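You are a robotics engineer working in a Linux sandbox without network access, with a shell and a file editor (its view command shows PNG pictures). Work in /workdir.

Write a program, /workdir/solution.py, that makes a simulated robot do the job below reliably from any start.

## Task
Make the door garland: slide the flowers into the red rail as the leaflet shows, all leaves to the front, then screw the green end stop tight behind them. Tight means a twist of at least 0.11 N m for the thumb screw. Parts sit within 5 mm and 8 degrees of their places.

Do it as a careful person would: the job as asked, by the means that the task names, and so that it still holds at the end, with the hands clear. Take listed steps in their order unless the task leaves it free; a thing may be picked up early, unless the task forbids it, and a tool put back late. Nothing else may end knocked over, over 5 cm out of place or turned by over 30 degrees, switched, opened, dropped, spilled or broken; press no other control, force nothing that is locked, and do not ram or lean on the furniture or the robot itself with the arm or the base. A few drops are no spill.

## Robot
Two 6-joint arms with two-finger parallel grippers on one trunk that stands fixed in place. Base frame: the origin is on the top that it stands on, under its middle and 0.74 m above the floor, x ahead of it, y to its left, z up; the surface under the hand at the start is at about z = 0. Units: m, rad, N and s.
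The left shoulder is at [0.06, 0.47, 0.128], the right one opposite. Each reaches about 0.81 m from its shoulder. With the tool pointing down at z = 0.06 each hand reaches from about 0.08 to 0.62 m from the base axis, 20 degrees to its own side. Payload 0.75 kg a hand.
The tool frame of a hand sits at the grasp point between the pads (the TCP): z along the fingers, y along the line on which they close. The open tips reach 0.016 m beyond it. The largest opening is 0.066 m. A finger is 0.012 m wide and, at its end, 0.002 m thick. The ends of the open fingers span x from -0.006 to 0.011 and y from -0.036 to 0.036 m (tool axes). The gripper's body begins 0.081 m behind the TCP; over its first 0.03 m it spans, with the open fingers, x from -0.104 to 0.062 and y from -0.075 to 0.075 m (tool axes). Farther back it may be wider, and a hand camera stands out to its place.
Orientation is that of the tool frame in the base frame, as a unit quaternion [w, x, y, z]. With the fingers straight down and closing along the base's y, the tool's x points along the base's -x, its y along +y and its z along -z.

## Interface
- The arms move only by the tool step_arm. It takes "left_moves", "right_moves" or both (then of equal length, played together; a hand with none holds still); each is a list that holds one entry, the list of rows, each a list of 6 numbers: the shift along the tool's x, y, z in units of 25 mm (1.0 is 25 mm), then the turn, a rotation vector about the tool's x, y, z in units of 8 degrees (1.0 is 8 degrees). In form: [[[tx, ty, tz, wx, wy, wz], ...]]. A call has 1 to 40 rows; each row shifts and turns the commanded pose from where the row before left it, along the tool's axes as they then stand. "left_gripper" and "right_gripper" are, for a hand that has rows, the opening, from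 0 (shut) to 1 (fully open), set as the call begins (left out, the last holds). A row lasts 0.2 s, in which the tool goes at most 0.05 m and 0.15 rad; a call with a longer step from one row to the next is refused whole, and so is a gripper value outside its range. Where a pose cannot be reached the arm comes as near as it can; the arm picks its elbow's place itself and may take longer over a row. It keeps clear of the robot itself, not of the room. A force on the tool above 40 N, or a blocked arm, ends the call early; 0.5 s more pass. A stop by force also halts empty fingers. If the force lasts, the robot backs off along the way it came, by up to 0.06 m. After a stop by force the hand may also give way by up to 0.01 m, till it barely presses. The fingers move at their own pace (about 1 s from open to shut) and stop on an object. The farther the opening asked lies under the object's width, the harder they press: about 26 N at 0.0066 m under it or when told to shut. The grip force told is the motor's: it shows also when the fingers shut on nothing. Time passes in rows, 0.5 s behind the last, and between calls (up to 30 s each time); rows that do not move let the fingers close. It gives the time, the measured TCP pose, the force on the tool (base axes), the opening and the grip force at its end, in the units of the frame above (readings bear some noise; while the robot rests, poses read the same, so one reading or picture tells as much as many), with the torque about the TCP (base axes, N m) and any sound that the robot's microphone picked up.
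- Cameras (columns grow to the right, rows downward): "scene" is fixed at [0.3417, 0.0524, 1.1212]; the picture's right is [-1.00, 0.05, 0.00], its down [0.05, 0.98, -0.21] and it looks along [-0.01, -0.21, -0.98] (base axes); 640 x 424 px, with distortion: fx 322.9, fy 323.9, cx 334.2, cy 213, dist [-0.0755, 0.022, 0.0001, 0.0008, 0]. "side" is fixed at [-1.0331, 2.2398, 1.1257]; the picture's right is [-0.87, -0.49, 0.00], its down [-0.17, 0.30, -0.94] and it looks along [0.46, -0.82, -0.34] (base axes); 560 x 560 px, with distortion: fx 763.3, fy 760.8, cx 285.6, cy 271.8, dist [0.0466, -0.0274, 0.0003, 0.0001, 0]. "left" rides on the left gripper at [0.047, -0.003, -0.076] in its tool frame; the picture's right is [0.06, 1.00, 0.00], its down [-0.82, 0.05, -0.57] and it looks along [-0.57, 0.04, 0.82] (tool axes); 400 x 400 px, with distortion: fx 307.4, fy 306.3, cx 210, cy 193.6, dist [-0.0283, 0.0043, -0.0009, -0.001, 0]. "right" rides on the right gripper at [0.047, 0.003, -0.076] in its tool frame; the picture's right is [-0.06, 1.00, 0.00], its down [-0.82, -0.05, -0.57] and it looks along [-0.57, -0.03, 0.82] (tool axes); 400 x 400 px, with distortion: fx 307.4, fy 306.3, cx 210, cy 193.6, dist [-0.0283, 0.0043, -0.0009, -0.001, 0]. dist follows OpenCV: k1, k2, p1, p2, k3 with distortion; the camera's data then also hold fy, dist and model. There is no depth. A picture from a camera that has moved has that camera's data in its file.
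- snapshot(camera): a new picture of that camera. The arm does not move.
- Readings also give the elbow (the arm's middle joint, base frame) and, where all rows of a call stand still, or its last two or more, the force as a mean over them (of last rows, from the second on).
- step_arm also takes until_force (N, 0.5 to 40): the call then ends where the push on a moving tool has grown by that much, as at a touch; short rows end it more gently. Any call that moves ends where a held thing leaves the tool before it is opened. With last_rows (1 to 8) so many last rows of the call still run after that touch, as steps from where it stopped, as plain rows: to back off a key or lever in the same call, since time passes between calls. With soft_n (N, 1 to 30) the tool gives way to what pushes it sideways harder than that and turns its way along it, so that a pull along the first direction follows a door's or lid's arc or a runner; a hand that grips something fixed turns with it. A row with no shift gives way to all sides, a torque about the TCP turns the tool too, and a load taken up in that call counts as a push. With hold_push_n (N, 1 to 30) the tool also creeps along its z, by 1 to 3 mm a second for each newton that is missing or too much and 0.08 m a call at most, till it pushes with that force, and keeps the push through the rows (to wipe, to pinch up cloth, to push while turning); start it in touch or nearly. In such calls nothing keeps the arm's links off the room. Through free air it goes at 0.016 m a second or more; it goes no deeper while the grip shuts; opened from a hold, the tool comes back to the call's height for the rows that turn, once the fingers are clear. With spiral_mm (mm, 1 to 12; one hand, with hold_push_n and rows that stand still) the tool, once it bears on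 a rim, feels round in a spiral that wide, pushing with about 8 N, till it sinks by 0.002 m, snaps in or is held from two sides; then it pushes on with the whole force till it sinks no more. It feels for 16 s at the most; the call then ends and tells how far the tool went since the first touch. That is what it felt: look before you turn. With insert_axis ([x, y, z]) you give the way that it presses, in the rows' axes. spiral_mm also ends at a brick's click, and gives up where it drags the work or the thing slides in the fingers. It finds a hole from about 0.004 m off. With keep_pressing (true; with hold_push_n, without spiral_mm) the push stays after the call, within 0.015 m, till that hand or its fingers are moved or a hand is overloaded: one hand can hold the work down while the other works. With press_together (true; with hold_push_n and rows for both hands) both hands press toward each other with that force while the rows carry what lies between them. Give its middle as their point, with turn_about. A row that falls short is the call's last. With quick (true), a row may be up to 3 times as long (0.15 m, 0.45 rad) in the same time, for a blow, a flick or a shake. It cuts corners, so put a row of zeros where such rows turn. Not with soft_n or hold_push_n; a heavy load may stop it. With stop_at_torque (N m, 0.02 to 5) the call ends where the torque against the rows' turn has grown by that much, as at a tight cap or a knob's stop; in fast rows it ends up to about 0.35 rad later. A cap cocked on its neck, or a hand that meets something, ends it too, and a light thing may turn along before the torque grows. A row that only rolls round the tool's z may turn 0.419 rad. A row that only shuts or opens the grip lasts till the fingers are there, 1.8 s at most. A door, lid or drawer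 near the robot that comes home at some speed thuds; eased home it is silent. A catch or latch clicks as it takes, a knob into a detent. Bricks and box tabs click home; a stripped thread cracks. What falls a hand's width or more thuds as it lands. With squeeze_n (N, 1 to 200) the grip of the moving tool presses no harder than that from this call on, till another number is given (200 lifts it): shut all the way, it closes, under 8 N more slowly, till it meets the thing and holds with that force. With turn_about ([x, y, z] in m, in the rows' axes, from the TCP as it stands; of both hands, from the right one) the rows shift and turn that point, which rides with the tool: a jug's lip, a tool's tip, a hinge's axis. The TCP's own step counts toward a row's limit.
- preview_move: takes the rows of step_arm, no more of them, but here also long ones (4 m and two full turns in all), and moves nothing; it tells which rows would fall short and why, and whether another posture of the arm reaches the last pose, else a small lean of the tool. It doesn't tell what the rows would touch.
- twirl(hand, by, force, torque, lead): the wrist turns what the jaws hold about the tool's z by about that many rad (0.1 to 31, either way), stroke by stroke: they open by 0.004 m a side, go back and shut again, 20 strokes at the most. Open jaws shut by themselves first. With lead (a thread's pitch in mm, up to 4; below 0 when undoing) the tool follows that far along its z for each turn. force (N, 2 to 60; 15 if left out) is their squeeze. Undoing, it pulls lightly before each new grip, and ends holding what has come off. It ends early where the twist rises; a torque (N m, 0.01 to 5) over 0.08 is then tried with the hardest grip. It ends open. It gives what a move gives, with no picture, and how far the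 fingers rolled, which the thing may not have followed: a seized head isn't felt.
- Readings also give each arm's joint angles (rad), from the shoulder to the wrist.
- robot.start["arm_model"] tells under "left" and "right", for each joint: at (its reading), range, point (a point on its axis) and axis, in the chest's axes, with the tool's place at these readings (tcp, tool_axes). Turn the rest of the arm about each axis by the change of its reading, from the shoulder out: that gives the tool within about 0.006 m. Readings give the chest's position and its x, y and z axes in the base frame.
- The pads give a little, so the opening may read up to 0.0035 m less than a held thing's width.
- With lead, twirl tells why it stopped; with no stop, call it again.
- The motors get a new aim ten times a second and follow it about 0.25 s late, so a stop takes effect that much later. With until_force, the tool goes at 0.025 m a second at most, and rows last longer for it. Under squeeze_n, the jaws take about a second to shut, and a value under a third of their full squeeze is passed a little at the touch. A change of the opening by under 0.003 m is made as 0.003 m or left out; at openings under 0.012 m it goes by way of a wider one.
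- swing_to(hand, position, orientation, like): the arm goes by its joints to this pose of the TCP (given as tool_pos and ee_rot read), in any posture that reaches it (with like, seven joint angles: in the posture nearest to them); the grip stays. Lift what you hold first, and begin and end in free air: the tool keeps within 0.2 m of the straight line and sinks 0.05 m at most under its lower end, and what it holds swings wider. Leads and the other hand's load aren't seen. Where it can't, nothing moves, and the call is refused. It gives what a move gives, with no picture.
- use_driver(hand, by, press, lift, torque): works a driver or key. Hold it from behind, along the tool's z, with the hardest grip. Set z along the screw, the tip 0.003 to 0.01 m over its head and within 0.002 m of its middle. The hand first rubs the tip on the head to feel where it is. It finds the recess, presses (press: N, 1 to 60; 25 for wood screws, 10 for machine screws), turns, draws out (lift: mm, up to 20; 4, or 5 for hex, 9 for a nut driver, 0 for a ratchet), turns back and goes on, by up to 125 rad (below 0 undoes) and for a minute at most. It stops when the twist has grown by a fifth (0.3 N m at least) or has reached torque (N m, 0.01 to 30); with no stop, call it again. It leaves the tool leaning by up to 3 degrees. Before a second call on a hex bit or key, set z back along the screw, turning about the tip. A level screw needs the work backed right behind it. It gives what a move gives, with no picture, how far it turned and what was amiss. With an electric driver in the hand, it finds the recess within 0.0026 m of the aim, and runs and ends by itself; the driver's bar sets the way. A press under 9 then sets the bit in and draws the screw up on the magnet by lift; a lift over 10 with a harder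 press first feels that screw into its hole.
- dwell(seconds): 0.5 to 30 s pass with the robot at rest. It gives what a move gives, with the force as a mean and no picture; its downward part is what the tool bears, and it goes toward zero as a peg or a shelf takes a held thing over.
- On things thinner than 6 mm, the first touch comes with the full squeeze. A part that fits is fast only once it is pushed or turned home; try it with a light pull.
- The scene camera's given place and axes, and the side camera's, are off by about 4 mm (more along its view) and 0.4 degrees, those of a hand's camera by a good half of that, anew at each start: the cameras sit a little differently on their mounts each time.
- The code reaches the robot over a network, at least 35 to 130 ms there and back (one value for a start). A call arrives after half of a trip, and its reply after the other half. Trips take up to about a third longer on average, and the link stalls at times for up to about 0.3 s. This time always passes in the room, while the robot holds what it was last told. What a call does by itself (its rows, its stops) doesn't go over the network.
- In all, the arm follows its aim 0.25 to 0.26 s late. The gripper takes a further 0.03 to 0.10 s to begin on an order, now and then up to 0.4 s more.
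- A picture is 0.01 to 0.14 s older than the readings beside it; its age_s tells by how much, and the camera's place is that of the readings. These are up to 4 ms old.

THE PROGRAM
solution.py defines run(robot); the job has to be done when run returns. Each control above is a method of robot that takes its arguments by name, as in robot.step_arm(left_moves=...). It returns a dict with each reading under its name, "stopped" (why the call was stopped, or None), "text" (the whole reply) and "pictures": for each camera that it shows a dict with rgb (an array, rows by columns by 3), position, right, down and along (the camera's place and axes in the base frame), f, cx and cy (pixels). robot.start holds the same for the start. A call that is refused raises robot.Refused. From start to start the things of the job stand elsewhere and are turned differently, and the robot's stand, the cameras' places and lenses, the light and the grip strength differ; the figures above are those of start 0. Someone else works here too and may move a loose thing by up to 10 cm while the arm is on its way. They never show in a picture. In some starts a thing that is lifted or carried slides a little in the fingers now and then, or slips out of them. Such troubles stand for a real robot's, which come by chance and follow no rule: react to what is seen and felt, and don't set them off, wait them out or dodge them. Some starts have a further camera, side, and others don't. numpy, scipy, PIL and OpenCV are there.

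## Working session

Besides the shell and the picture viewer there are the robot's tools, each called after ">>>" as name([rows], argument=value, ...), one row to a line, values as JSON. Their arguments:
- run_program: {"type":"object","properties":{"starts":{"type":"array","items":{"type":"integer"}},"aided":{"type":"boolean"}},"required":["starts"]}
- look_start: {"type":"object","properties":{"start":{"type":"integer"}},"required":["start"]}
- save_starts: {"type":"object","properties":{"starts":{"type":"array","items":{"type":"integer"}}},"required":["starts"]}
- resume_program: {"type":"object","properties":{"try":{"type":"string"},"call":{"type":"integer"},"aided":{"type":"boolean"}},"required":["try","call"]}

Start 0 reads:
time_s: 0.0
left_tool_pos: [0.3483, 0.0649, 0.2221]
left_ee_rot: [-0.003, 0.001, 1.0, 0.005]
left_contact_force: [0.9, -1.8, 1.5]
left_wrist_torque: [0.06, 0.04, 0.01]
left_gripper_width: 0.0659
left_finger_force: 0.2
left_joint angles: [0.953, 0.553, 0.0, 0.782, 0.0, 1.82, 0.949]
left_elbow: [0.181, 0.2999, 0.3521]
right_tool_pos: [0.3068, -0.2852, 0.345]
right_ee_rot: [-0.003, -0.001, 1.0, -0.004]
right_contact_force: [-0.3, -0.5, -0.1]
right_wrist_torque: [-0.02, 0.06, 0.0]
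right_gripper_width: 0.0659
right_finger_force: 0.0
right_joint angles: [0.644, -0.091, 0.0, 1.278, -0.002, 1.967, 0.642]
right_elbow: [0.086, -0.4509, 0.4321]
chest position: [-0.0001, -0.0, 0.1278]
chest axes: [[1.0, 0.0004, 0.0], [-0.0004, 1.0, 0.0], [0.0, 0.0, 1.0]]
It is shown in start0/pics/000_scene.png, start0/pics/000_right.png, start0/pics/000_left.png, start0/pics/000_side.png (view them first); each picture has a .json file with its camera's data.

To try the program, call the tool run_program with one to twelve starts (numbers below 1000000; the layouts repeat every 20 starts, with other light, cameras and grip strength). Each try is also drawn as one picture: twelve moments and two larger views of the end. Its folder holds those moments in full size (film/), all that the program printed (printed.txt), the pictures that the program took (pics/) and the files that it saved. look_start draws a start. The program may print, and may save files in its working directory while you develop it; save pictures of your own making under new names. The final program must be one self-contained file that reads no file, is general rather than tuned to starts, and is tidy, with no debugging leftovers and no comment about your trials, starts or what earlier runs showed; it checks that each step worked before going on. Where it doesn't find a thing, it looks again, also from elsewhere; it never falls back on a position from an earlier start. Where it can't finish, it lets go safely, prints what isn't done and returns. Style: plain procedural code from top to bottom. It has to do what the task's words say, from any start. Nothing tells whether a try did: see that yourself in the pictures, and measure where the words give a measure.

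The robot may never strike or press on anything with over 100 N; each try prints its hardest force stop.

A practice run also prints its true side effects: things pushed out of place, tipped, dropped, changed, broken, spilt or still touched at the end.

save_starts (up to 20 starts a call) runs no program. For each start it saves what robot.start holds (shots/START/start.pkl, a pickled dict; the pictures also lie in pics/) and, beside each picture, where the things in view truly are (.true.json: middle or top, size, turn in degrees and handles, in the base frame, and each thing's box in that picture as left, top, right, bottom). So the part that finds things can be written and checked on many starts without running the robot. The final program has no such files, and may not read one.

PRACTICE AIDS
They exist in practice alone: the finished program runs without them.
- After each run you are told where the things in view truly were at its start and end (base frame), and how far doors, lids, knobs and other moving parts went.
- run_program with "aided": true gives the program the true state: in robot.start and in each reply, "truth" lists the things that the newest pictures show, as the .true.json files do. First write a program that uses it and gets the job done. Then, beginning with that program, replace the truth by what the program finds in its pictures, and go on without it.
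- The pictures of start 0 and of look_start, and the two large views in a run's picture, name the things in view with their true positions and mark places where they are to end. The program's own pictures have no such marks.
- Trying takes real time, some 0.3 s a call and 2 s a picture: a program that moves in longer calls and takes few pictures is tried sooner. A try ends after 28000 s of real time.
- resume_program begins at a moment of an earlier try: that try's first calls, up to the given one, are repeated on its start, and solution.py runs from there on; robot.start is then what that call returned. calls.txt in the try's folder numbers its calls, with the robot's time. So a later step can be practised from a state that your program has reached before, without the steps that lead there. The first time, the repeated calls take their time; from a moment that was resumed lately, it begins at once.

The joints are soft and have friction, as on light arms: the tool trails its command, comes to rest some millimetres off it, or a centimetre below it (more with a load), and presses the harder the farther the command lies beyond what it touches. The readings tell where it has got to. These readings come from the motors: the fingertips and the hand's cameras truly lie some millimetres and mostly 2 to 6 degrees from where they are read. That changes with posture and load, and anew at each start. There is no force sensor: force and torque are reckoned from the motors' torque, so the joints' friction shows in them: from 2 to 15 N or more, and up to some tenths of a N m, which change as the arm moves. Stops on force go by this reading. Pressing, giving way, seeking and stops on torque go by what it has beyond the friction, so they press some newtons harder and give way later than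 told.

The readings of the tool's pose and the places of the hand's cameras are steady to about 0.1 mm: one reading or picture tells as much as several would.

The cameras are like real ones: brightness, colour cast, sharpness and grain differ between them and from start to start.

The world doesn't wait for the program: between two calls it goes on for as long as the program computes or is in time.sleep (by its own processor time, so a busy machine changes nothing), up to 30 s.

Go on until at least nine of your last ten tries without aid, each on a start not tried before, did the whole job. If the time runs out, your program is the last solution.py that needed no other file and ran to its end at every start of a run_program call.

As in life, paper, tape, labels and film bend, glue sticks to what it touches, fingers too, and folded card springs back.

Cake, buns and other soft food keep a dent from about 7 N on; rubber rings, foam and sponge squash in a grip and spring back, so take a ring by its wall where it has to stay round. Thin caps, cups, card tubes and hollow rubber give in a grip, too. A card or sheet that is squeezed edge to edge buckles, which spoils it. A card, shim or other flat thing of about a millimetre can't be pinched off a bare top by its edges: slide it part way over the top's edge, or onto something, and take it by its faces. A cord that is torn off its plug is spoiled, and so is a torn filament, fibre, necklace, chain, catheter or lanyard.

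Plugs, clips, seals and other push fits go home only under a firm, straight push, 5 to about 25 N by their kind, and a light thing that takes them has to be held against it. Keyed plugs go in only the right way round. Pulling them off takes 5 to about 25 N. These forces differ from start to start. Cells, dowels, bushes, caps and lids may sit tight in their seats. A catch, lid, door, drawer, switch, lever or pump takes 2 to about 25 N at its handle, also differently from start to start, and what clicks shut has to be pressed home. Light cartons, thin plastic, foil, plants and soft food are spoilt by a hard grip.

```bash
cd /workdir; ls -laR . | head -60; cat start0/pics/*.json; nproc; free -g; python3 -c "import cv2, scipy, numpy; print(cv2.__version__, scipy.__version__, numpy.__version__)"; python3 --version
```

```text
.:
total 16
drwxr-xr-x  4 agent agent 4096 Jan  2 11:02 .
drwxr-xr-x 22 root  root  4096 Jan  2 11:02 ..
drwxr-xr-x  2 agent agent 4096 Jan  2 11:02 pics
drwxr-xr-x  3 agent agent 4096 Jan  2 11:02 start0

./pics:
total 8
drwxr-xr-x 2 agent agent 4096 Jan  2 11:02 .
drwxr-xr-x 4 agent agent 4096 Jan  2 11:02 ..

./start0:
total 12
drwxr-xr-x 3 agent agent 4096 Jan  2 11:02 .
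drwxr-xr-x 4 agent agent 4096 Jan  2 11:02 ..
drwxr-xr-x 2 agent agent 4096 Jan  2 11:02 pics

./start0/pics:
total 1148
drwxr-xr-x 2 agent agent   4096 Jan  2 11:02 .
drwxr-xr-x 3 agent agent   4096 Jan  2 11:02 ..
-rw-r--r-- 1 agent agent    277 Jan  1  1970 000_left.json
-rw-r--r-- 1 agent agent 200302 Jan  1  1970 000_left.png
-rw-r--r-- 1 agent agent    279 Jan  1  1970 000_right.json
-rw-r--r-- 1 agent agent 225054 Jan  1  1970 000_right.png
-rw-r--r-- 1 agent agent    275 Jan  1  1970 000_scene.json
-rw-r--r-- 1 agent agent 317664 Jan  1  1970 000_scene.png
-rw-r--r-- 1 agent agent    277 Jan  1  1970 000_side.json
-rw-r--r-- 1 agent agent 401989 Jan  1  1970 000_side.png
{"position": [0.3021, 0.0602, 0.2967], "right": [-0.0601, 0.9981, 0.0135], "down": [0.8206, 0.0417, 0.5699], "along": [0.5682, 0.0453, -0.8216], "f": 307.4, "cx": 210.0, "cy": 193.6, "fy": 306.3, "dist": [-0.0283, 0.0043, -0.0009, -0.001, 0], "model": "radial", "age_s": 0.038}{"position": [0.2596, -0.2809, 0.4215], "right": [0.0573, 0.9984, -0.007], "down": [0.8207, -0.0431, 0.5698], "along": [0.5685, -0.0384, -0.8218], "f": 307.4, "cx": 210.0, "cy": 193.6, "fy": 306.3, "dist": [-0.0283, 0.0043, -0.0009, -0.001, 0], "model": "radial", "age_s": 0.034}{"position": [0.3417, 0.0524, 1.1212], "right": [-0.9987, 0.0501, 0.0], "down": [0.0489, 0.9761, -0.2116], "along": [-0.0106, -0.2114, -0.9773], "f": 322.9, "cx": 334.2, "cy": 213.0, "fy": 323.9, "dist": [-0.0755, 0.022, 0.0001, 0.0008, 0], "model": "radial", "age_s": 0.054}{"position": [-1.0331, 2.2398, 1.1257], "right": [-0.8698, -0.4934, 0.0], "down": [-0.1676, 0.2954, -0.9406], "along": [0.4641, -0.8181, -0.3396], "f": 763.3, "cx": 285.6, "cy": 271.8, "fy": 760.8, "dist": [0.0466, -0.0274, 0.0003, 0.0001, 0], "model": "radial", "age_s": 0.05}2
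               total        used        free      shared  buff/cache   available
Mem:               3           0           3           0           0           3
Swap:              0           0           0
4.12.0 1.16.1 2.3.5
Python 3.13.15
```

View /workdir/start0/pics/000_scene.png

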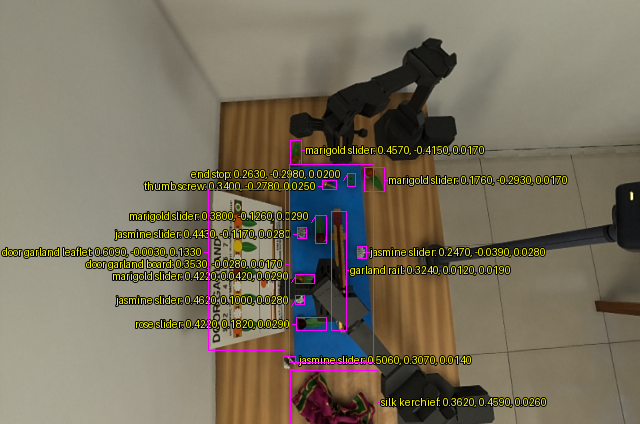

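View /workdir/start0/pics/000_right.png

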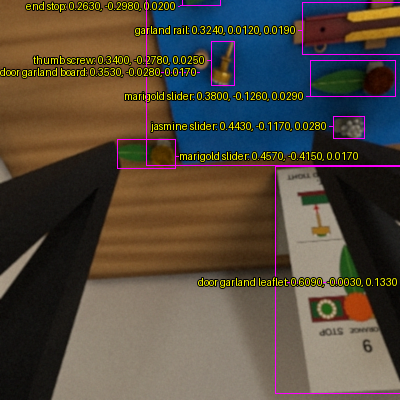

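View /workdir/start0/pics/000_left.png

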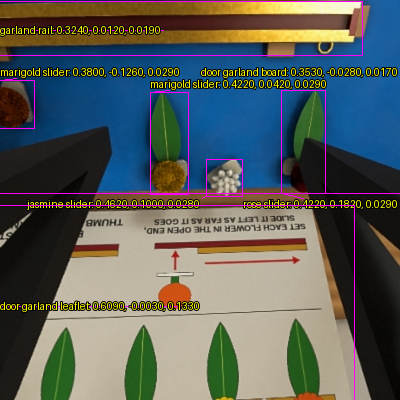

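View /workdir/start0/pics/000_side.png

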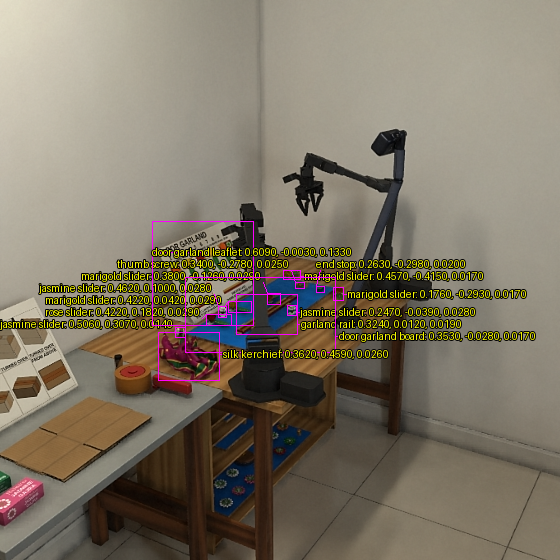

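>>> save_starts(starts=[0,1,2,3,4,5,6,7,8,9,10,11,12,13,14,15,16,17,18,19])

```text
shots/0: start.pkl, pics/000_scene.true.json, pics/000_right.true.json, pics/000_left.true.json, pics/000_side.true.json
shots/1: start.pkl, pics/000_scene.true.json, pics/000_right.true.json, pics/000_left.true.json, pics/000_side.true.json
shots/2: start.pkl, pics/000_scene.true.json, pics/000_right.true.json, pics/000_left.true.json, pics/000_side.true.json
shots/3: start.pkl, pics/000_scene.true.json, pics/000_right.true.json, pics/000_left.true.json, pics/000_side.true.json
shots/4: start.pkl, pics/000_scene.true.json, pics/000_right.true.json, pics/000_left.true.json, pics/000_side.true.json
shots/5: start.pkl, pics/000_scene.true.json, pics/000_right.true.json, pics/000_left.true.json, pics/000_side.true.json
shots/6: start.pkl, pics/000_scene.true.json, pics/000_right.true.json, pics/000_left.true.json, pics/000_side.true.json
shots/7: start.pkl, pics/000_scene.true.json, pics/000_right.true.json, pics/000_left.true.json, pics/000_side.true.json
shots/8: start.pkl, pics/000_scene.true.json, pics/000_right.true.json, pics/000_left.true.json, pics/000_side.true.json
shots/9: start.pkl, pics/000_scene.true.json, pics/000_right.true.json, pics/000_left.true.json, pics/000_side.true.json
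shots/10: start.pkl, pics/000_scene.true.json, pics/000_right.true.json, pics/000_left.true.json, pics/000_side.true.json
shots/11: start.pkl, pics/000_scene.true.json, pics/000_right.true.json, pics/000_left.true.json, pics/000_side.true.json
shots/12: start.pkl, pics/000_scene.true.json, pics/000_right.true.json, pics/000_left.true.json, pics/000_side.true.json
shots/13: start.pkl, pics/000_scene.true.json, pics/000_right.true.json, pics/000_left.true.json, pics/000_side.true.json
shots/14: start.pkl, pics/000_scene.true.json, pics/000_right.true.json, pics/000_left.true.json, pics/000_side.true.json
shots/15: start.pkl, pics/000_scene.true.json, pics/000_right.true.json, pics/000_left.true.json, pics/000_side.true.json
shots/16: start.pkl, pics/000_scene.true.json, pics/000_right.true.json, pics/000_left.true.json, pics/000_side.true.json
shots/17: start.pkl, pics/000_scene.true.json, pics/000_right.true.json, pics/000_left.true.json, pics/000_side.true.json
shots/18: start.pkl, pics/000_scene.true.json, pics/000_right.true.json, pics/000_left.true.json, pics/000_side.true.json
shots/19: start.pkl, pics/000_scene.true.json, pics/000_right.true.json, pics/000_left.true.json, pics/000_side.true.json
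```

```bash
cd /workdir; ls -la shots/0 shots/0/pics; cat shots/0/pics/000_scene.true.json; echo; python3 -c "
import pickle
d=pickle.load(open('shots/0/start.pkl','rb'))
for k,v in d.items():
    if k=='pictures':
        for c,p in v.items(): print(c,{a:(b if a!='rgb' else b.shape) for a,b in p.items()})
    else: print(k,repr(v))
"
```

```text
shots/0:
total 2672
drwxr-xr-x  3 agent agent    4096 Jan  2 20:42 .
drwxr-xr-x 22 agent agent    4096 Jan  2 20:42 ..
drwxr-xr-x  2 agent agent    4096 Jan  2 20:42 pics
-rw-r--r--  1 agent agent 2720439 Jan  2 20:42 start.pkl

shots/0/pics:
total 1152
drwxr-xr-x 2 agent agent   4096 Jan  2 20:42 .
drwxr-xr-x 3 agent agent   4096 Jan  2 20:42 ..
-rw-r--r-- 1 agent agent    277 Jan  1  1970 000_left.json
-rw-r--r-- 1 agent agent 200428 Jan  1  1970 000_left.png
-rw-r--r-- 1 agent agent   2574 Jan  1  1970 000_left.true.json
-rw-r--r-- 1 agent agent    279 Jan  1  1970 000_right.json
-rw-r--r-- 1 agent agent 224551 Jan  1  1970 000_right.png
-rw-r--r-- 1 agent agent   2605 Jan  1  1970 000_right.true.json
-rw-r--r-- 1 agent agent    275 Jan  1  1970 000_scene.json
-rw-r--r-- 1 agent agent 307122 Jan  1  1970 000_scene.png
-rw-r--r-- 1 agent agent   2817 Jan  1  1970 000_scene.true.json
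-rw-r--r-- 1 agent agent    277 Jan  1  1970 000_side.json
-rw-r--r-- 1 agent agent 405274 Jan  1  1970 000_side.png
-rw-r--r-- 1 agent agent   2788 Jan  1  1970 000_side.true.json
{"time_s": 0.0, "things": [{"name": "marigold slider", "centre": [0.176, -0.293, 0.017], "size": [0.038, 0.099, 0.034], "yaw": -148.0, "tilt": 0, "foot_top_z": [0.0, 0.034], "box": [364, 167, 384, 191]}, {"name": "jasmine slider", "centre": [0.506, 0.307, 0.014], "size": [0.038, 0.029, 0.032], "yaw": 132.0, "tilt": 75, "foot_top_z": [-0.004, 0.032], "box": [283, 356, 295, 369]}, {"name": "marigold slider", "centre": [0.422, 0.042, 0.029], "size": [0.038, 0.099, 0.034], "yaw": -90.0, "tilt": 0, "foot_top_z": [0.012, 0.046], "box": [295, 274, 314, 283]}, {"name": "jasmine slider", "centre": [0.443, -0.117, 0.028], "size": [0.038, 0.029, 0.032], "yaw": -91.0, "tilt": 0, "foot_top_z": [0.012, 0.044], "box": [297, 227, 306, 238]}, {"name": "rose slider", "centre": [0.422, 0.182, 0.029], "size": [0.038, 0.099, 0.034], "yaw": -90.0, "tilt": 0, "foot_top_z": [0.012, 0.046], "box": [296, 317, 326, 330]}, {"name": "jasmine slider", "centre": [0.247, -0.039, 0.028], "size": [0.038, 0.029, 0.032], "yaw": -91.0, "tilt": 0, "foot_top_z": [0.012, 0.044], "box": [357, 246, 366, 258]}, {"name": "marigold slider", "centre": [0.457, -0.415, 0.017], "size": [0.038, 0.099, 0.034], "yaw": -7.0, "tilt": 0, "foot_top_z": [0.0, 0.034], "box": [290, 140, 301, 164]}, {"name": "jasmine slider", "centre": [0.462, 0.1, 0.028], "size": [0.038, 0.029, 0.032], "yaw": -55.0, "tilt": 0, "foot_top_z": [0.012, 0.044], "box": [295, 295, 304, 304]}, {"name": "marigold slider", "centre": [0.38, -0.126, 0.029], "size": [0.038, 0.099, 0.034], "yaw": -1.0, "tilt": 0, "foot_top_z": [0.012, 0.046], "box": [315, 215, 326, 243]}, {"name":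 "end stop", "centre": [0.263, -0.298, 0.02], "size": [0.038, 0.02, 0.015], "yaw": -82.0, "tilt": 0, "foot_top_z": [0.012, 0.027], "box": [347, 173, 355, 186]}, {"name": "thumb screw", "centre": [0.34, -0.278, 0.025], "size": [0.025, 0.025, 0.049], "yaw": 151.0, "tilt": 90, "foot_top_z": [0.012, 0.037], "box": [322, 180, 336, 189]}, {"name": "garland rail", "centre": [0.324, 0.012, 0.019], "size": [0.39, 0.043, 0.013], "yaw": -90.0, "tilt": 0, "foot_top_z": [0.012, 0.025], "box": [331, 211, 346, 330]}, {"name": "door garland board", "centre": [0.353, -0.028, 0.017], "size": [0.66, 0.26, 0.034], "yaw": -90.0, "tilt": 0, "foot_top_z": [0.0, 0.034], "box": [289, 164, 373, 362]}, {"name": "door garland leaflet", "centre": [0.609, -0.003, 0.133], "size": [0.42, 0.193, 0.265], "yaw": -90.0, "tilt": 0, "foot_top_z": [0.0, 0.265], "box": [208, 189, 285, 350]}, {"name": "silk kerchief", "centre": [0.362, 0.459, 0.026], "corners": [[0.234, 0.454, 0.023], [0.415, 0.334, 0.009], [0.502, 0.421, 0.001], [0.275, 0.555, 0.0]], "top_z": 0.065, "own_corners": [[0.254, 0.44, 0.064], [0.275, 0.555, 0.0], [0.502, 0.421, 0.001], [0.413, 0.335, 0.036]], "lies_open": 0.27, "box": [290, 370, 377, 440]}]}
stopped None
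text 'time_s: 0.0\nleft_tool_pos: [0.3483, 0.0649, 0.2221]\nleft_ee_rot: [-0.003, 0.001, 1.0, 0.005]\nleft_contact_force: [0.9, -1.8, 1.5]\nleft_wrist_torque: [0.06, 0.04, 0.01]\nleft_gripper_width: 0.0659\nleft_finger_force: 0.2\nleft_joint angles: [0.953, 0.553, 0.0, 0.782, 0.0, 1.82, 0.949]\nleft_elbow: [0.181, 0.2999, 0.3521]\nright_tool_pos: [0.3068, -0.2852, 0.345]\nright_ee_rot: [-0.003, -0.001, 1.0, -0.004]\nright_contact_force: [-0.3, -0.5, -0.1]\nright_wrist_torque: [-0.02, 0.06, 0.0]\nright_gripper_width: 0.0659\nright_finger_force: 0.0\nright_joint angles: [0.644, -0.091, 0.0, 1.278, -0.002, 1.967, 0.642]\nright_elbow: [0.086, -0.4509, 0.4321]\nchest position: [-0.0001, -0.0, 0.1278]\nchest axes: [[1.0, 0.0004, 0.0], [-0.0004, 1.0, 0.0], [0.0, 0.0, 1.0]]'
time_s 0.0
left_tool_pos [0.3483, 0.0649, 0.2221]
left_ee_rot [-0.003, 0.001, 1.0, 0.005]
left_contact_force [0.9, -1.8, 1.5]
left_wrist_torque [0.06, 0.04, 0.01]
left_gripper_width 0.0659
left_finger_force 0.2
left_joint angles [0.953, 0.553, 0.0, 0.782, 0.0, 1.82, 0.949]
left_elbow [0.181, 0.2999, 0.3521]
right_tool_pos [0.3068, -0.2852, 0.345]
right_ee_rot [-0.003, -0.001, 1.0, -0.004]
right_contact_force [-0.3, -0.5, -0.1]
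right_wrist_torque [-0.02, 0.06, 0.0]
right_gripper_width 0.0659
right_finger_force 0.0
right_joint angles [0.644, -0.091, 0.0, 1.278, -0.002, 1.967, 0.642]
right_elbow [0.086, -0.4509, 0.4321]
chest position [-0.0001, -0.0, 0.1278]
chest axes [[1.0, 0.0004, 0.0], [-0.0004, 1.0, 0.0], [0.0, 0.0, 1.0]]
scene {'position': array([0.3417, 0.0524, 1.1212]), 'right': array([-0.9987,  0.0501,  0.    ]), 'down': array([ 0.0489,  0.9761, -0.2116]), 'along': array([-0.0106, -0.2114, -0.9773]), 'f': 322.9, 'cx': 334.2, 'cy': 213.0, 'fy': 323.9, 'dist': array([-0.0755,  0.022 ,  0.0001,  0.0008,  0.    ]), 'model': 'radial', 'age_s': 0.054, 'rgb': (424, 640, 3)}
right {'position': array([ 0.2596, -0.2809,  0.4215]), 'right': array([ 0.0573,  0.9984, -0.007 ]), 'down': array([ 0.8207, -0.0431,  0.5698]), 'along': array([ 0.5685, -0.0384, -0.8218]), 'f': 307.4, 'cx': 210.0, 'cy': 193.6, 'fy': 306.3, 'dist': array([-0.0283,  0.0043, -0.0009, -0.001 ,  0.    ]), 'model': 'radial', 'age_s': 0.034, 'rgb': (400, 400, 3)}
left {'position': array([0.3021, 0.0602, 0.2967]), 'right': array([-0.0601,  0.9981,  0.0135]), 'down': array([0.8206, 0.0417, 0.5699]), 'along': array([ 0.5682,  0.0453, -0.8216]), 'f': 307.4, 'cx': 210.0, 'cy': 193.6, 'fy': 306.3, 'dist': array([-0.0283,  0.0043, -0.0009, -0.001 ,  0.    ]), 'model': 'radial', 'age_s': 0.038, 'rgb': (400, 400, 3)}
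side {'position': array([-1.0331,  2.2398,  1.1257]), 'right': array([-0.8698, -0.4934,  0.    ]), 'down': array([-0.1676,  0.2954, -0.9406]), 'along': array([ 0.4641, -0.8181, -0.3396]), 'f': 763.3, 'cx': 285.6, 'cy': 271.8, 'fy': 760.8, 'dist': array([ 0.0466, -0.0274,  0.0003,  0.0001,  0.    ]), 'model': 'radial', 'age_s': 0.05, 'rgb': (560, 560, 3)}
arm_model {'left': {'at': [0.95243, 0.55327, 0.0, 0.78208, 0.00052, 1.82003, 0.95033], 'range': [[-3.05433, 3.05433], [-1.81514, 1.22173], [0.0, 0.0], [0.03491, 3.10669], [-3.05433, 3.05433], [-1.8326, 2.19911], [-3.05433, 3.05433]], 'point': [[0.06, 0.47, -0.048], [0.06, 0.47, 0.0], [0.06, 0.47, 0.0], [0.1808, 0.3003, 0.224], [0.2935, 0.1418, 0.2706], [0.3499, 0.0626, 0.2939], [0.349, 0.0637, 0.1892]], 'axis': [[0.0, 0.0, -1.0], [0.8148, 0.5798, 0.0], [0.0, 0.0, 0.0], [0.8148, 0.5798, 0.0], [-0.5638, 0.7923, -0.2332], [0.8149, 0.5797, -0.0005], [0.0084, -0.011, 0.9999]], 'slides': [False, False, False, False, False, False, False], 'tcp': [0.3483, 0.0648, 0.0942], 'tool_axes': [[-1.0, 0.0013, 0.0076], [0.0014, 0.9999, 0.011], [-0.0076, 0.011, -0.9999]]}, 'right': {'at': [0.64385, -0.09076, 0.0, 1.27758, -0.00157, 1.96646, 0.64141], 'range': [[-3.05433, 3.05433], [-1.81514, 1.22173], [0.0, 0.0], [0.03491, 3.10669], [-3.05433, 3.05433], [-1.8326, 2.19911], [-3.05433, 3.05433]], 'point': [[0.06, -0.47, -0.048], [0.06, -0.47, 0.0], [0.06, -0.47, 0.0], [0.0857, -0.4507, 0.3042], [0.234, -0.3394, 0.3791], [0.3081, -0.2837, 0.4166], [0.3073, -0.2846, 0.3119]], 'axis': [[0.0, 0.0, 1.0], [-0.6003, 0.7997, 0.0], [0.0, 0.0, 0.0], [-0.6003, 0.7997, 0.0], [0.7415, 0.5566, 0.3746], [-0.5998, 0.8001, -0.0015], [-0.0084, -0.0082, -0.9999]], 'slides': [False, False, False, False, False, False, False], 'tcp': [0.3065, -0.2854, 0.2169], 'tool_axes':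 [[-1.0, -0.001, 0.0076], [-0.0011, 1.0, -0.0082], [-0.0076, -0.0082, -0.9999]]}}
```

```bash
cd /workdir; mkdir -p dev v; cat > dev/dump.py <<'E'
import json,glob
for s in range(20):
    T={}
    for c in ['scene','side','left','right']:
        try: d=json.load(open(f'shots/{s}/pics/000_{c}.true.json'))
        except Exception as e: continue
        for t in d['things']:
            T[(t['name'],tuple(t['centre']))]=t
    print('---',s)
    for t in T.values():
        print('  ',t['name'],t['centre'],t.get('size') if 'slider' not in t['name'] else '',t.get('yaw'),t.get('tilt'))
E
python3 dev/dump.py | head -150
python3 - <<'E'
import cv2,numpy as np,pickle
for k in range(5):
    ims=[]
    for s in range(4*k,4*k+4):
        d=pickle.load(open(f'/workdir/shots/{s}/start.pkl','rb'))
        im=d['pictures']['scene']['rgb'][:,:,::-1]
        ims.append(im)
        print(s,{c:(p['rgb'].shape,np.round(p['position'],2),p['f']) for c,p in d['pictures'].items() if c in('scene',)}, list(d['pictures']), d['left_tool_pos'],d['right_tool_pos'])
    cv2.imwrite(f'/workdir/v/sc{k}.png',np.vstack([np.hstack(ims[:2]),np.hstack(ims[2:])]))
E
```

```text
--- 0
   marigold slider [0.176, -0.293, 0.017]  -148.0 0
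   jasmine slider [0.506, 0.307, 0.014]  132.0 75
   marigold slider [0.422, 0.042, 0.029]  -90.0 0
   jasmine slider [0.443, -0.117, 0.028]  -91.0 0
   rose slider [0.422, 0.182, 0.029]  -90.0 0
   jasmine slider [0.247, -0.039, 0.028]  -91.0 0
   marigold slider [0.457, -0.415, 0.017]  -7.0 0
   jasmine slider [0.462, 0.1, 0.028]  -55.0 0
   marigold slider [0.38, -0.126, 0.029]  -1.0 0
   end stop [0.263, -0.298, 0.02] [0.038, 0.02, 0.015] -82.0 0
   thumb screw [0.34, -0.278, 0.025] [0.025, 0.025, 0.049] 151.0 90
   garland rail [0.324, 0.012, 0.019] [0.39, 0.043, 0.013] -90.0 0
   door garland board [0.353, -0.028, 0.017] [0.66, 0.26, 0.034] -90.0 0
   door garland leaflet [0.609, -0.003, 0.133] [0.42, 0.193, 0.265] -90.0 0
   silk kerchief [0.362, 0.459, 0.026] None None None
--- 1
   marigold slider [0.326, -0.414, 0.01]  87.0 137
   jasmine slider [0.383, 0.246, 0.028]  -42.0 0
   marigold slider [0.422, 0.042, 0.029]  -90.0 0
   jasmine slider [0.448, -0.394, 0.016]  162.0 0
   rose slider [0.542, 0.244, 0.017]  132.0 0
   jasmine slider [0.507, -0.3, 0.016]  51.0 0
   marigold slider [0.268, -0.096, 0.029]  -179.0 0
   jasmine slider [0.387, 0.117, 0.028]  63.0 0
   marigold slider [0.442, -0.216, 0.029]  6.0 0
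   end stop [0.263, -0.298, 0.02] [0.038, 0.02, 0.015] -82.0 0
   thumb screw [0.333, -0.308, 0.04] [0.025, 0.025, 0.049] 90.0 0
   garland rail [0.324, 0.012, 0.019] [0.39, 0.043, 0.013] -90.0 0
   door garland board [0.353, -0.028, 0.017] [0.66, 0.26, 0.034] -90.0 0
   door garland leaflet [0.598, -0.028, 0.133] [0.42, 0.193, 0.265] -90.0 0
--- 2
   marigold slider [0.414, -0.278, 0.029]  129.0 0
   jasmine slider [0.428, 0.286, 0.028]  37.0 0
   marigold slider [0.436, 0.002, 0.029]  25.0 0
   jasmine slider [0.271, -0.382, 0.014]  139.0 80
   rose slider [0.575, 0.252, 0.017]  104.0 0
   jasmine slider [0.39, 0.118, 0.028]  173.0 0
   marigold slider [0.252, -0.133, 0.029]  -165.0 0
   jasmine slider [0.365, 0.242, 0.028]  -9.0 0
   marigold slider [0.414, -0.163, 0.029]  35.0 0
   end stop [0.263, -0.298, 0.02] [0.038, 0.02, 0.015] -82.0 0
   thumb screw [0.318, -0.28, 0.025] [0.025, 0.025, 0.049] 164.0 90
   garland rail [0.324, 0.012, 0.019] [0.39, 0.043, 0.013] -90.0 0
   door garland board [0.353, -0.028, 0.017] [0.66, 0.26, 0.034] -90.0 0
   door garland leaflet [0.611, -0.053, 0.133] [0.42, 0.193, 0.265] -90.0 0
   silk kerchief [0.362, 0.459, 0.026] None None None
--- 3
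   marigold slider [0.195, -0.328, 0.017]  172.0 0
   jasmine slider [0.348, 0.245, 0.028]  -114.0 0
   marigold slider [0.539, -0.3, 0.017]  45.0 0
   jasmine slider [0.198, -0.189, 0.014]  54.0 75
   rose slider [0.422, 0.182, 0.029]  -90.0 0
   jasmine slider [0.435, 0.264, 0.028]  45.0 0
   marigold slider [0.375, -0.417, 0.017]  -68.0 0
   jasmine slider [0.396, 0.109, 0.028]  -132.0 0
   marigold slider [0.418, -0.083, 0.029]  -74.0 0
   end stop [0.263, -0.298, 0.02] [0.038, 0.02, 0.015] -82.0 0
   thumb screw [0.309, -0.313, 0.024] [0.025, 0.025, 0.049] 176.0 90
   silk kerchief [0.363, 0.459, 0.026] None None None
   red tape gun [0.362, 0.663, 0.029] [0.307, 0.125, 0.058] 2.0 0
   door garland board [0.353, -0.028, 0.017] [0.66, 0.26, 0.034] -90.0 0
   garland rail [0.324, 0.012, 0.019] [0.39, 0.043, 0.013] -90.0 0
--- 4
   marigold slider [0.454, -0.039, 0.029]  16.0 0
   jasmine slider [0.443, 0.289, 0.028]  -32.0 0
   marigold slider [0.398, 0.086, 0.029]  171.0 0
   jasmine slider [0.508, -0.324, 0.014]  48.0 88
   rose slider [0.43, 0.189, 0.029]  -80.0 0
   jasmine slider [0.247, -0.029, 0.028]  153.0 0
   marigold slider [0.422, -0.238, 0.029]  -90.0 0
   jasmine slider [0.531, 0.315, 0.016]  6.0 0
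   marigold slider [0.222, -0.16, 0.029]  -4.0 0
   end stop [0.286, -0.286, 0.02] [0.038, 0.02, 0.015] -100.0 0
   thumb screw [0.333, -0.308, 0.04] [0.025, 0.025, 0.049] 90.0 0
   garland rail [0.324, 0.012, 0.019] [0.39, 0.043, 0.013] -90.0 0
   door garland board [0.353, -0.028, 0.017] [0.66, 0.26, 0.034] -90.0 0
   door garland leaflet [0.621, -0.045, 0.133] [0.42, 0.193, 0.265] -93.0 0
   silk kerchief [0.363, 0.459, 0.026] None None None
--- 5
   marigold slider [0.498, -0.286, 0.018]  -91.0 2
   jasmine slider [0.376, 0.298, 0.028]  112.0 0
   marigold slider [0.422, 0.042, 0.029]  -90.0 0
   jasmine slider [0.442, -0.385, 0.016]  8.0 0
   rose slider [0.422, 0.182, 0.029]  -90.0 0
   jasmine slider [0.45, -0.189, 0.028]  48.0 0
   marigold slider [0.347, -0.402, 0.016]  -35.0 21
   jasmine slider [0.248, -0.03, 0.028]  -145.0 0
   marigold slider [0.422, -0.098, 0.029]  -90.0 0
   end stop [0.245, -0.267, 0.02] [0.038, 0.02, 0.015] 20.0 0
   thumb screw [0.325, -0.276, 0.025] [0.025, 0.025, 0.049] 68.0 90
   garland rail [0.324, 0.012, 0.019] [0.39, 0.043, 0.013] -90.0 0
   door garland board [0.353, -0.028, 0.017] [0.66, 0.26, 0.034] -90.0 0
   door garland leaflet [0.616, -0.032, 0.133] [0.42, 0.193, 0.265] -89.0 0
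--- 6
   marigold slider [0.35, -0.395, 0.017]  -114.0 0
   jasmine slider [0.426, 0.297, 0.028]  85.0 0
   marigold slider [0.42, 0.095, 0.029]  116.0 0
   jasmine slider [0.416, -0.304, 0.028]  28.0 0
   rose slider [0.434, 0.191, 0.029]  -56.0 0
   jasmine slider [0.342, -0.247, 0.028]  170.0 0
   marigold slider [0.208, -0.166, 0.019]  19.0 2
   jasmine slider [0.547, 0.261, 0.016]  -23.0 0
   marigold slider [0.428, -0.212, 0.029]  1.0 0
   end stop [0.248, -0.317, 0.02] [0.038, 0.02, 0.015] 157.0 0
   thumb screw [0.339, -0.331, 0.025] [0.025, 0.025, 0.049] -9.0 90
   garland rail [0.324, 0.012, 0.019] [0.39, 0.043, 0.013] -90.0 0
   door garland board [0.353, -0.028, 0.017] [0.66, 0.26, 0.034] -90.0 0
   door garland leaflet [0.619, -0.046, 0.133] [0.42, 0.193, 0.265] -91.0 0
--- 7
   marigold slider [0.398, -0.125, 0.029]  -166.0 0
   jasmine slider [0.455, 0.252, 0.028]  -90.0 0
   marigold slider [0.422, 0.042, 0.029]  -90.0 0
   jasmine slider [0.421, -0.349, 0.028]  -80.0 0
   rose slider [0.539, 0.254, 0.017]  63.0 0
   jasmine slider [0.406, 0.263, 0.028]  69.0 0
   marigold slider [0.256, -0.359, 0.029]  87.0 0
   jasmine slider [0.455, 0.112, 0.028]  -90.0 0
   marigold slider [0.209, -0.126, 0.023]  168.0 22
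   end stop [0.263, -0.298, 0.02] [0.038, 0.02, 0.015] -82.0 0
   thumb screw [0.333, -0.308, 0.04] [0.025, 0.025, 0.049] 90.0 0
   garland rail [0.324, 0.012, 0.019] [0.39, 0.043, 0.013] -90.0 0
   door garland board [0.353, -0.028, 0.017] [0.66, 0.26, 0.034] -90.0 0
   door garland leaflet [0.606, -0.029, 0.133] [0.42, 0.193, 0.265] -88.0 0
   silk kerchief [0.363, 0.459, 0.026] None None None
--- 8
   marigold slider [0.185, -0.198, 0.017]  178.0 0
   jasmine slider [0.432, 0.265, 0.028]  -32.0 0
   marigold slider [0.422, 0.042, 0.029]  -90.0 0
   jasmine slider [0.255, -0.203, 0.028]  -1.0 0
   rose slider [0.422, 0.182, 0.029]  -90.0 0
   jasmine slider [0.235, -0.103, 0.028]  -178.0 0
   marigold slider [0.39, -0.307, 0.029]  165.0 0
   jasmine slider [0.545, 0.273, 0.016]  151.0 0
   marigold slider [0.445, -0.155, 0.029]  168.0 0
   end stop [0.263, -0.298, 0.02] [0.038, 0.02, 0.015] -82.0 0
   thumb screw [0.333, -0.308, 0.04] [0.025, 0.025, 0.049] 90.0 0
   garland rail [0.324, 0.012, 0.019] [0.39, 0.043, 0.013] -90.0 0
   door garland board [0.353, -0.028, 0.017] [0.66, 0.26, 0.034] -90.0 0
   door garland leaflet [0.623, 0.0, 0.133] [0.42, 0.193, 0.265] -90.0 0
--- 9
   marigold slider [0.432, -0.167, 0.029]  86.0 0
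   jasmine slider [0.421, 0.124, 0.028]  127.0 0
   marigold slider [0.253, 0.034, 0.029]  169.0 0
   jasmine slider [0.262, -0.135, 0.028]  -23.0 0
   rose slider [0.51, 0.247, 0.018]  -71.0 2
   jasmine slider [0.395, 0.036, 0.028]  150.0 0
   marigold slider [0.37, -0.354, 0.019]  -167.0 3
   jasmine slider [0.362, 0.269, 0.028]  -55.0 0
   marigold slider [0.395, -0.055, 0.029]  174.0 0
0 {'scene': ((424, 640, 3), array([0.34, 0.05, 1.12]), 322.9)} ['scene', 'right', 'left', 'side'] [0.3483, 0.0649, 0.2221] [0.3068, -0.2852, 0.345]
1 {'scene': ((424, 640, 3), array([0.57, 0.13, 1.01]), 418.3)} ['scene', 'right', 'left', 'side'] [0.2831, 0.0681, 0.2782] [0.2845, -0.2112, 0.3122]
2 {'scene': ((424, 640, 3), array([ 0.49, -0.07,  1.06]), 508.7)} ['scene', 'right', 'left', 'side'] [0.3448, 0.0845, 0.2217] [0.3029, -0.1836, 0.2452]
3 {'scene': ((424, 640, 3), array([-0.08,  0.07,  1.09]), 473.6)} ['scene', 'right', 'left', 'side'] [0.3966, 0.4696, 0.2808] [0.3016, -0.2903, 0.2836]
4 {'scene': ((424, 640, 3), array([ 0.35, -0.11,  1.09]), 491.0)} ['scene', 'right', 'left', 'side'] [0.3461, 0.0769, 0.2206] [0.3143, -0.1643, 0.2234]
5 {'scene': ((424, 640, 3), array([ 0.52, -0.17,  1.03]), 462.4)} ['scene', 'right', 'left', 'side'] [0.3516, 0.0495, 0.2211] [0.2845, -0.2108, 0.3123]
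6 {'scene': ((424, 640, 3), array([0.16, 0.05, 1.09]), 508.0)} ['scene', 'right', 'left', 'side'] [0.2899, 0.0104, 0.2214] [0.3167, -0.2736, 0.2532]
7 {'scene': ((424, 640, 3), array([-0.06,  0.3 ,  1.34]), 542.5)} ['scene', 'right', 'left', 'side'] [0.3478, 0.0669, 0.221] [0.3346, -0.2931, 0.2704]
8 {'scene': ((424, 640, 3), array([0.1 , 0.05, 1.08]), 542.5)} ['scene', 'right', 'left', 'side'] [0.3528, 0.0364, 0.2207] [0.3542, -0.321, 0.2242]
9 {'scene': ((424, 640, 3), array([ 0.54, -0.16,  1.38]), 542.5)} ['scene', 'right', 'left', 'side'] [0.3456, 0.0812, 0.2508] [0.3011, -0.1871, 0.2728]
10 {'scene': ((424, 640, 3), array([ 0.19, -0.43,  1.44]), 542.5)} ['scene', 'right', 'left', 'side'] [0.3498, 0.0569, 0.2209] [0.2874, -0.2078, 0.28]
11 {'scene': ((424, 640, 3), array([-0.1 ,  0.29,  1.38]), 542.5)} ['scene', 'right', 'left', 'side'] [0.3444, 0.0857, 0.2541] [0.3479, -0.2799, 0.2233]
12 {'scene': ((424, 640, 3), array([-0.07, -0.25,  1.41]), 542.5)} ['scene', 'right', 'left', 'side'] [0.3455, 0.0802, 0.222] [0.3249, -0.2645, 0.2776]
13 {'scene': ((424, 640, 3), array([0.09, 0.13, 1.01]), 482.9)} ['scene', 'right', 'left', 'side'] [0.353, 0.0319, 0.2205] [0.2904, -0.3015, 0.3205]
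14 {'scene': ((424, 640, 3), array([-0.05,  0.34,  1.36]), 542.5)} ['scene', 'right', 'left', 'side'] [0.2897, 0.0134, 0.2212] [0.3073, -0.342, 0.2565]
15 {'scene': ((424, 640, 3), array([ 0.61, -0.27,  1.39]), 542.5)} ['scene', 'right', 'left', 'side'] [0.2889, 0.0242, 0.2216] [0.2898, -0.2041, 0.2812]
16 {'scene': ((424, 640, 3), array([-0.02, -0.09,  1.1 ]), 448.7)} ['scene', 'right', 'left', 'side'] [0.2902, 0.0109, 0.2208] [0.3022, -0.2896, 0.3097]
17 {'scene': ((424, 640, 3), array([-0.25, -0.09,  1.32]), 542.5)} ['scene', 'right', 'left', 'side'] [0.3499, 0.056, 0.222] [0.3944, -0.2522, 0.223]
18 {'scene': ((424, 640, 3), array([-0.16,  0.03,  1.36]), 542.5)} ['scene', 'right', 'left', 'side'] [0.3515, 0.044, 0.2221] [0.3258, -0.2626, 0.2852]
19 {'scene': ((424, 640, 3), array([-0.11, -0.22,  1.39]), 542.5)} ['scene', 'right', 'left', 'side'] [0.2855, 0.0526, 0.2724] [0.337, -0.2473, 0.2553]Traceback (most recent call last):
  File "/workdir/dev/dump.py", line 11, in <module>
    print('  ',t['name'],t['centre'],t.get('size') if 'slider' not in t['name'] else '',t.get('yaw'),t.get('tilt'))
    ~~~~~^^^^^^^^^^^^^^^^^^^^^^^^^^^^^^^^^^^^^^^^^^^^^^^^^^^^^^^^^^^^^^^^^^^^^^^^^^^^^^^^^^^^^^^^^^^^^^^^^^^^^^^^^^
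BrokenPipeError: [Errno 32] Broken pipe
```

```bash
cd /workdir; python3 dev/dump.py | tail -n +151 | sed 's/ slider//; s/door garland //' | grep -v "garland rail\|board\|kerchief" | tr -d ',' 
```

```text
   end stop [0.243 -0.287 0.02] [0.038 0.02 0.015] -51.0 0
   thumb screw [0.333 -0.27 0.025] [0.025 0.025 0.049] 7.0 90
   leaflet [0.608 -0.031 0.133] [0.42 0.193 0.265] -90.0 0
--- 10
   marigold [0.199 -0.205 0.017]  -8.0 0
   jasmine [0.462 0.259 0.028]  -99.0 0
   marigold [0.422 0.042 0.029]  -90.0 0
   jasmine [0.461 -0.38 0.016]  -149.0 0
   rose [0.435 0.163 0.029]  -167.0 0
   jasmine [0.431 -0.13 0.028]  -120.0 0
   marigold [0.327 -0.431 0.017]  28.0 0
   jasmine [0.523 0.259 0.016]  97.0 0
   marigold [0.245 -0.06 0.029]  -35.0 0
   end stop [0.285 -0.286 0.02] [0.038 0.02 0.015] -55.0 0
   thumb screw [0.333 -0.308 0.04] [0.025 0.025 0.049] 90.0 0
   leaflet [0.629 0.001 0.133] [0.42 0.193 0.265] -91.0 0
--- 11
   marigold [0.53 -0.383 0.017]  -16.0 0
   jasmine [0.424 0.254 0.028]  -17.0 0
   marigold [0.535 0.257 0.017]  118.0 0
   jasmine [0.226 -0.127 0.028]  38.0 0
   rose [0.422 0.182 0.029]  -90.0 0
   jasmine [0.407 0.034 0.028]  -15.0 0
   marigold [0.181 -0.287 0.017]  -18.0 0
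   jasmine [0.378 0.124 0.028]  -76.0 0
   marigold [0.422 -0.098 0.029]  -90.0 0
   end stop [0.245 -0.282 0.02] [0.038 0.02 0.015] 85.0 0
   thumb screw [0.351 -0.29 0.025] [0.025 0.025 0.049] -79.0 90
   leaflet [0.62 -0.05 0.133] [0.42 0.193 0.265] -90.0 0
--- 12
   marigold [0.231 -0.057 0.029]  -72.0 0
   jasmine [0.367 0.264 0.028]  143.0 0
   marigold [0.422 0.042 0.029]  -90.0 0
   jasmine [0.176 -0.292 0.016]  178.0 0
   rose [0.418 0.163 0.029]  75.0 0
   jasmine [0.442 -0.013 0.028]  123.0 0
   marigold [0.475 -0.419 0.017]  35.0 0
   jasmine [0.546 0.273 0.016]  8.0 180
   marigold [0.431 -0.114 0.029]  87.0 0
   end stop [0.263 -0.298 0.02] [0.038 0.02 0.015] -82.0 0
   thumb screw [0.323 -0.327 0.025] [0.025 0.025 0.049] -19.0 90
   leaflet [0.627 -0.053 0.133] [0.42 0.193 0.265] -90.0 0
--- 13
   marigold [0.422 -0.168 0.029]  -90.0 0
   jasmine [0.391 0.27 0.028]  -164.0 0
   marigold [0.415 -0.086 0.029]  104.0 0
   jasmine [0.376 -0.255 0.028]  -146.0 0
   rose [0.422 0.182 0.029]  -90.0 0
   jasmine [0.243 -0.205 0.028]  131.0 0
   marigold [0.434 -0.392 0.017]  -88.0 0
   jasmine [0.458 0.035 0.028]  73.0 0
   marigold [0.541 -0.311 0.017]  16.0 0
   end stop [0.252 -0.306 0.02] [0.038 0.02 0.015] -115.0 0
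   thumb screw [0.333 -0.308 0.04] [0.025 0.025 0.049] 90.0 0
   leaflet [0.613 -0.029 0.133] [0.42 0.193 0.265] -92.0 0
--- 14
   marigold [0.205 -0.113 0.029]  -124.0 0
   jasmine [0.451 0.298 0.028]  -13.0 0
   marigold [0.389 -0.122 0.029]  173.0 0
   jasmine [0.204 -0.212 0.016]  115.0 0
   rose [0.433 0.191 0.029]  101.0 0
   jasmine [0.467 -0.167 0.028]  -172.0 0
   marigold [0.304 -0.431 0.017]  -14.0 0
   jasmine [0.436 0.071 0.028]  38.0 0
   marigold [0.465 -0.399 0.017]  37.0 25
   end stop [0.263 -0.298 0.02] [0.038 0.02 0.015] -82.0 0
   thumb screw [0.333 -0.308 0.04] [0.025 0.025 0.049] 90.0 0
   leaflet [0.609 -0.056 0.133] [0.42 0.193 0.265] -92.0 0
--- 15
   marigold [0.235 -0.039 0.029]  -53.0 0
   jasmine [0.528 0.291 0.016]  64.0 0
   marigold [0.404 -0.042 0.029]  -177.0 0
   jasmine [0.489 -0.382 0.016]  -128.0 0
   rose [0.375 0.267 0.029]  -88.0 0
   jasmine [0.468 0.213 0.028]  85.0 0
   marigold [0.422 -0.182 0.029]  20.0 0
   jasmine [0.423 0.079 0.028]  -68.0 0
   marigold [0.401 -0.389 0.017]  81.0 0
   end stop [0.263 -0.298 0.02] [0.038 0.02 0.015] -82.0 0
   thumb screw [0.333 -0.308 0.04] [0.025 0.025 0.049] 90.0 0
   leaflet [0.626 -0.042 0.133] [0.42 0.193 0.265] -90.0 0
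--- 16
   marigold [0.552 -0.337 0.017]  32.0 0
   jasmine [0.505 0.283 0.016]  115.0 0
   marigold [0.191 -0.122 0.02]  -89.0 16
   jasmine [0.439 -0.342 0.028]  -111.0 0
   rose [0.435 0.001 0.029]  58.0 0
   jasmine [0.26 -0.185 0.028]  -120.0 0
   marigold [0.19 -0.345 0.017]  39.0 0
   jasmine [0.469 -0.221 0.028]  -7.0 0
   marigold [0.422 -0.098 0.029]  -90.0 0
   end stop [0.263 -0.298 0.02] [0.038 0.02 0.015] -82.0 0
   thumb screw [0.333 -0.308 0.04] [0.025 0.025 0.049] 90.0 0
   leaflet [0.618 -0.044 0.133] [0.42 0.193 0.265] -86.0 0
--- 17
   marigold [0.177 -0.138 0.029]  -11.0 0
   jasmine [0.416 0.211 0.028]  -109.0 0
   marigold [0.385 0.047 0.029]  99.0 0
   jasmine [0.278 -0.389 0.016]  105.0 0
   rose [0.342 0.184 0.029]  9.0 0
   jasmine [0.325 -0.253 0.028]  77.0 0
   marigold [0.463 -0.323 0.018]  -78.0 1
   jasmine [0.405 -0.179 0.028]  -149.0 0
   marigold [0.384 -0.099 0.029]  111.0 0
   end stop [0.202 -0.31 0.02] [0.038 0.02 0.015] 148.0 0
   thumb screw [0.283 -0.308 0.04] [0.025 0.025 0.049] 90.0 0
   leaflet [0.562 -0.025 0.133] [0.42 0.193 0.265] -86.0 0
--- 18
   marigold [0.188 -0.18 0.02]  -103.0 16
   jasmine [0.391 0.319 0.014]  178.0 77
   marigold [0.43 0.011 0.029]  -102.0 0
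   jasmine [0.529 -0.308 0.016]  33.0 0
   rose [0.428 0.135 0.029]  17.0 0
   jasmine [0.376 -0.438 0.016]  -55.0 104
   marigold [0.422 -0.238 0.029]  -90.0 0
   jasmine [0.507 0.23 0.014]  83.0 75
   marigold [0.422 -0.098 0.029]  -90.0 0
   end stop [0.248 -0.28 0.02] [0.038 0.02 0.015] 155.0 0
   thumb screw [0.322 -0.259 0.025] [0.025 0.025 0.049] -95.0 90
   leaflet [0.615 -0.019 0.133] [0.42 0.193 0.265] -94.0 0
--- 19
   marigold [0.52 -0.326 0.017]  6.0 0
   jasmine [0.524 0.229 0.016]  -37.0 0
   marigold [0.395 0.03 0.029]  171.0 0
   jasmine [0.409 -0.178 0.028]  139.0 0
   rose [0.378 0.278 0.029]  -83.0 0
   jasmine [0.376 -0.257 0.028]  92.0 0
   marigold [0.174 -0.125 0.01]  -16.0 163
   jasmine [0.502 0.291 0.016]  131.0 0
   marigold [0.425 -0.061 0.029]  -93.0 0
   end stop [0.263 -0.298 0.02] [0.038 0.02 0.015] -82.0 0
   thumb screw [0.333 -0.308 0.04] [0.025 0.025 0.049] 90.0 0
   leaflet [0.609 -0.022 0.133] [0.42 0.193 0.265] -89.0 0
```

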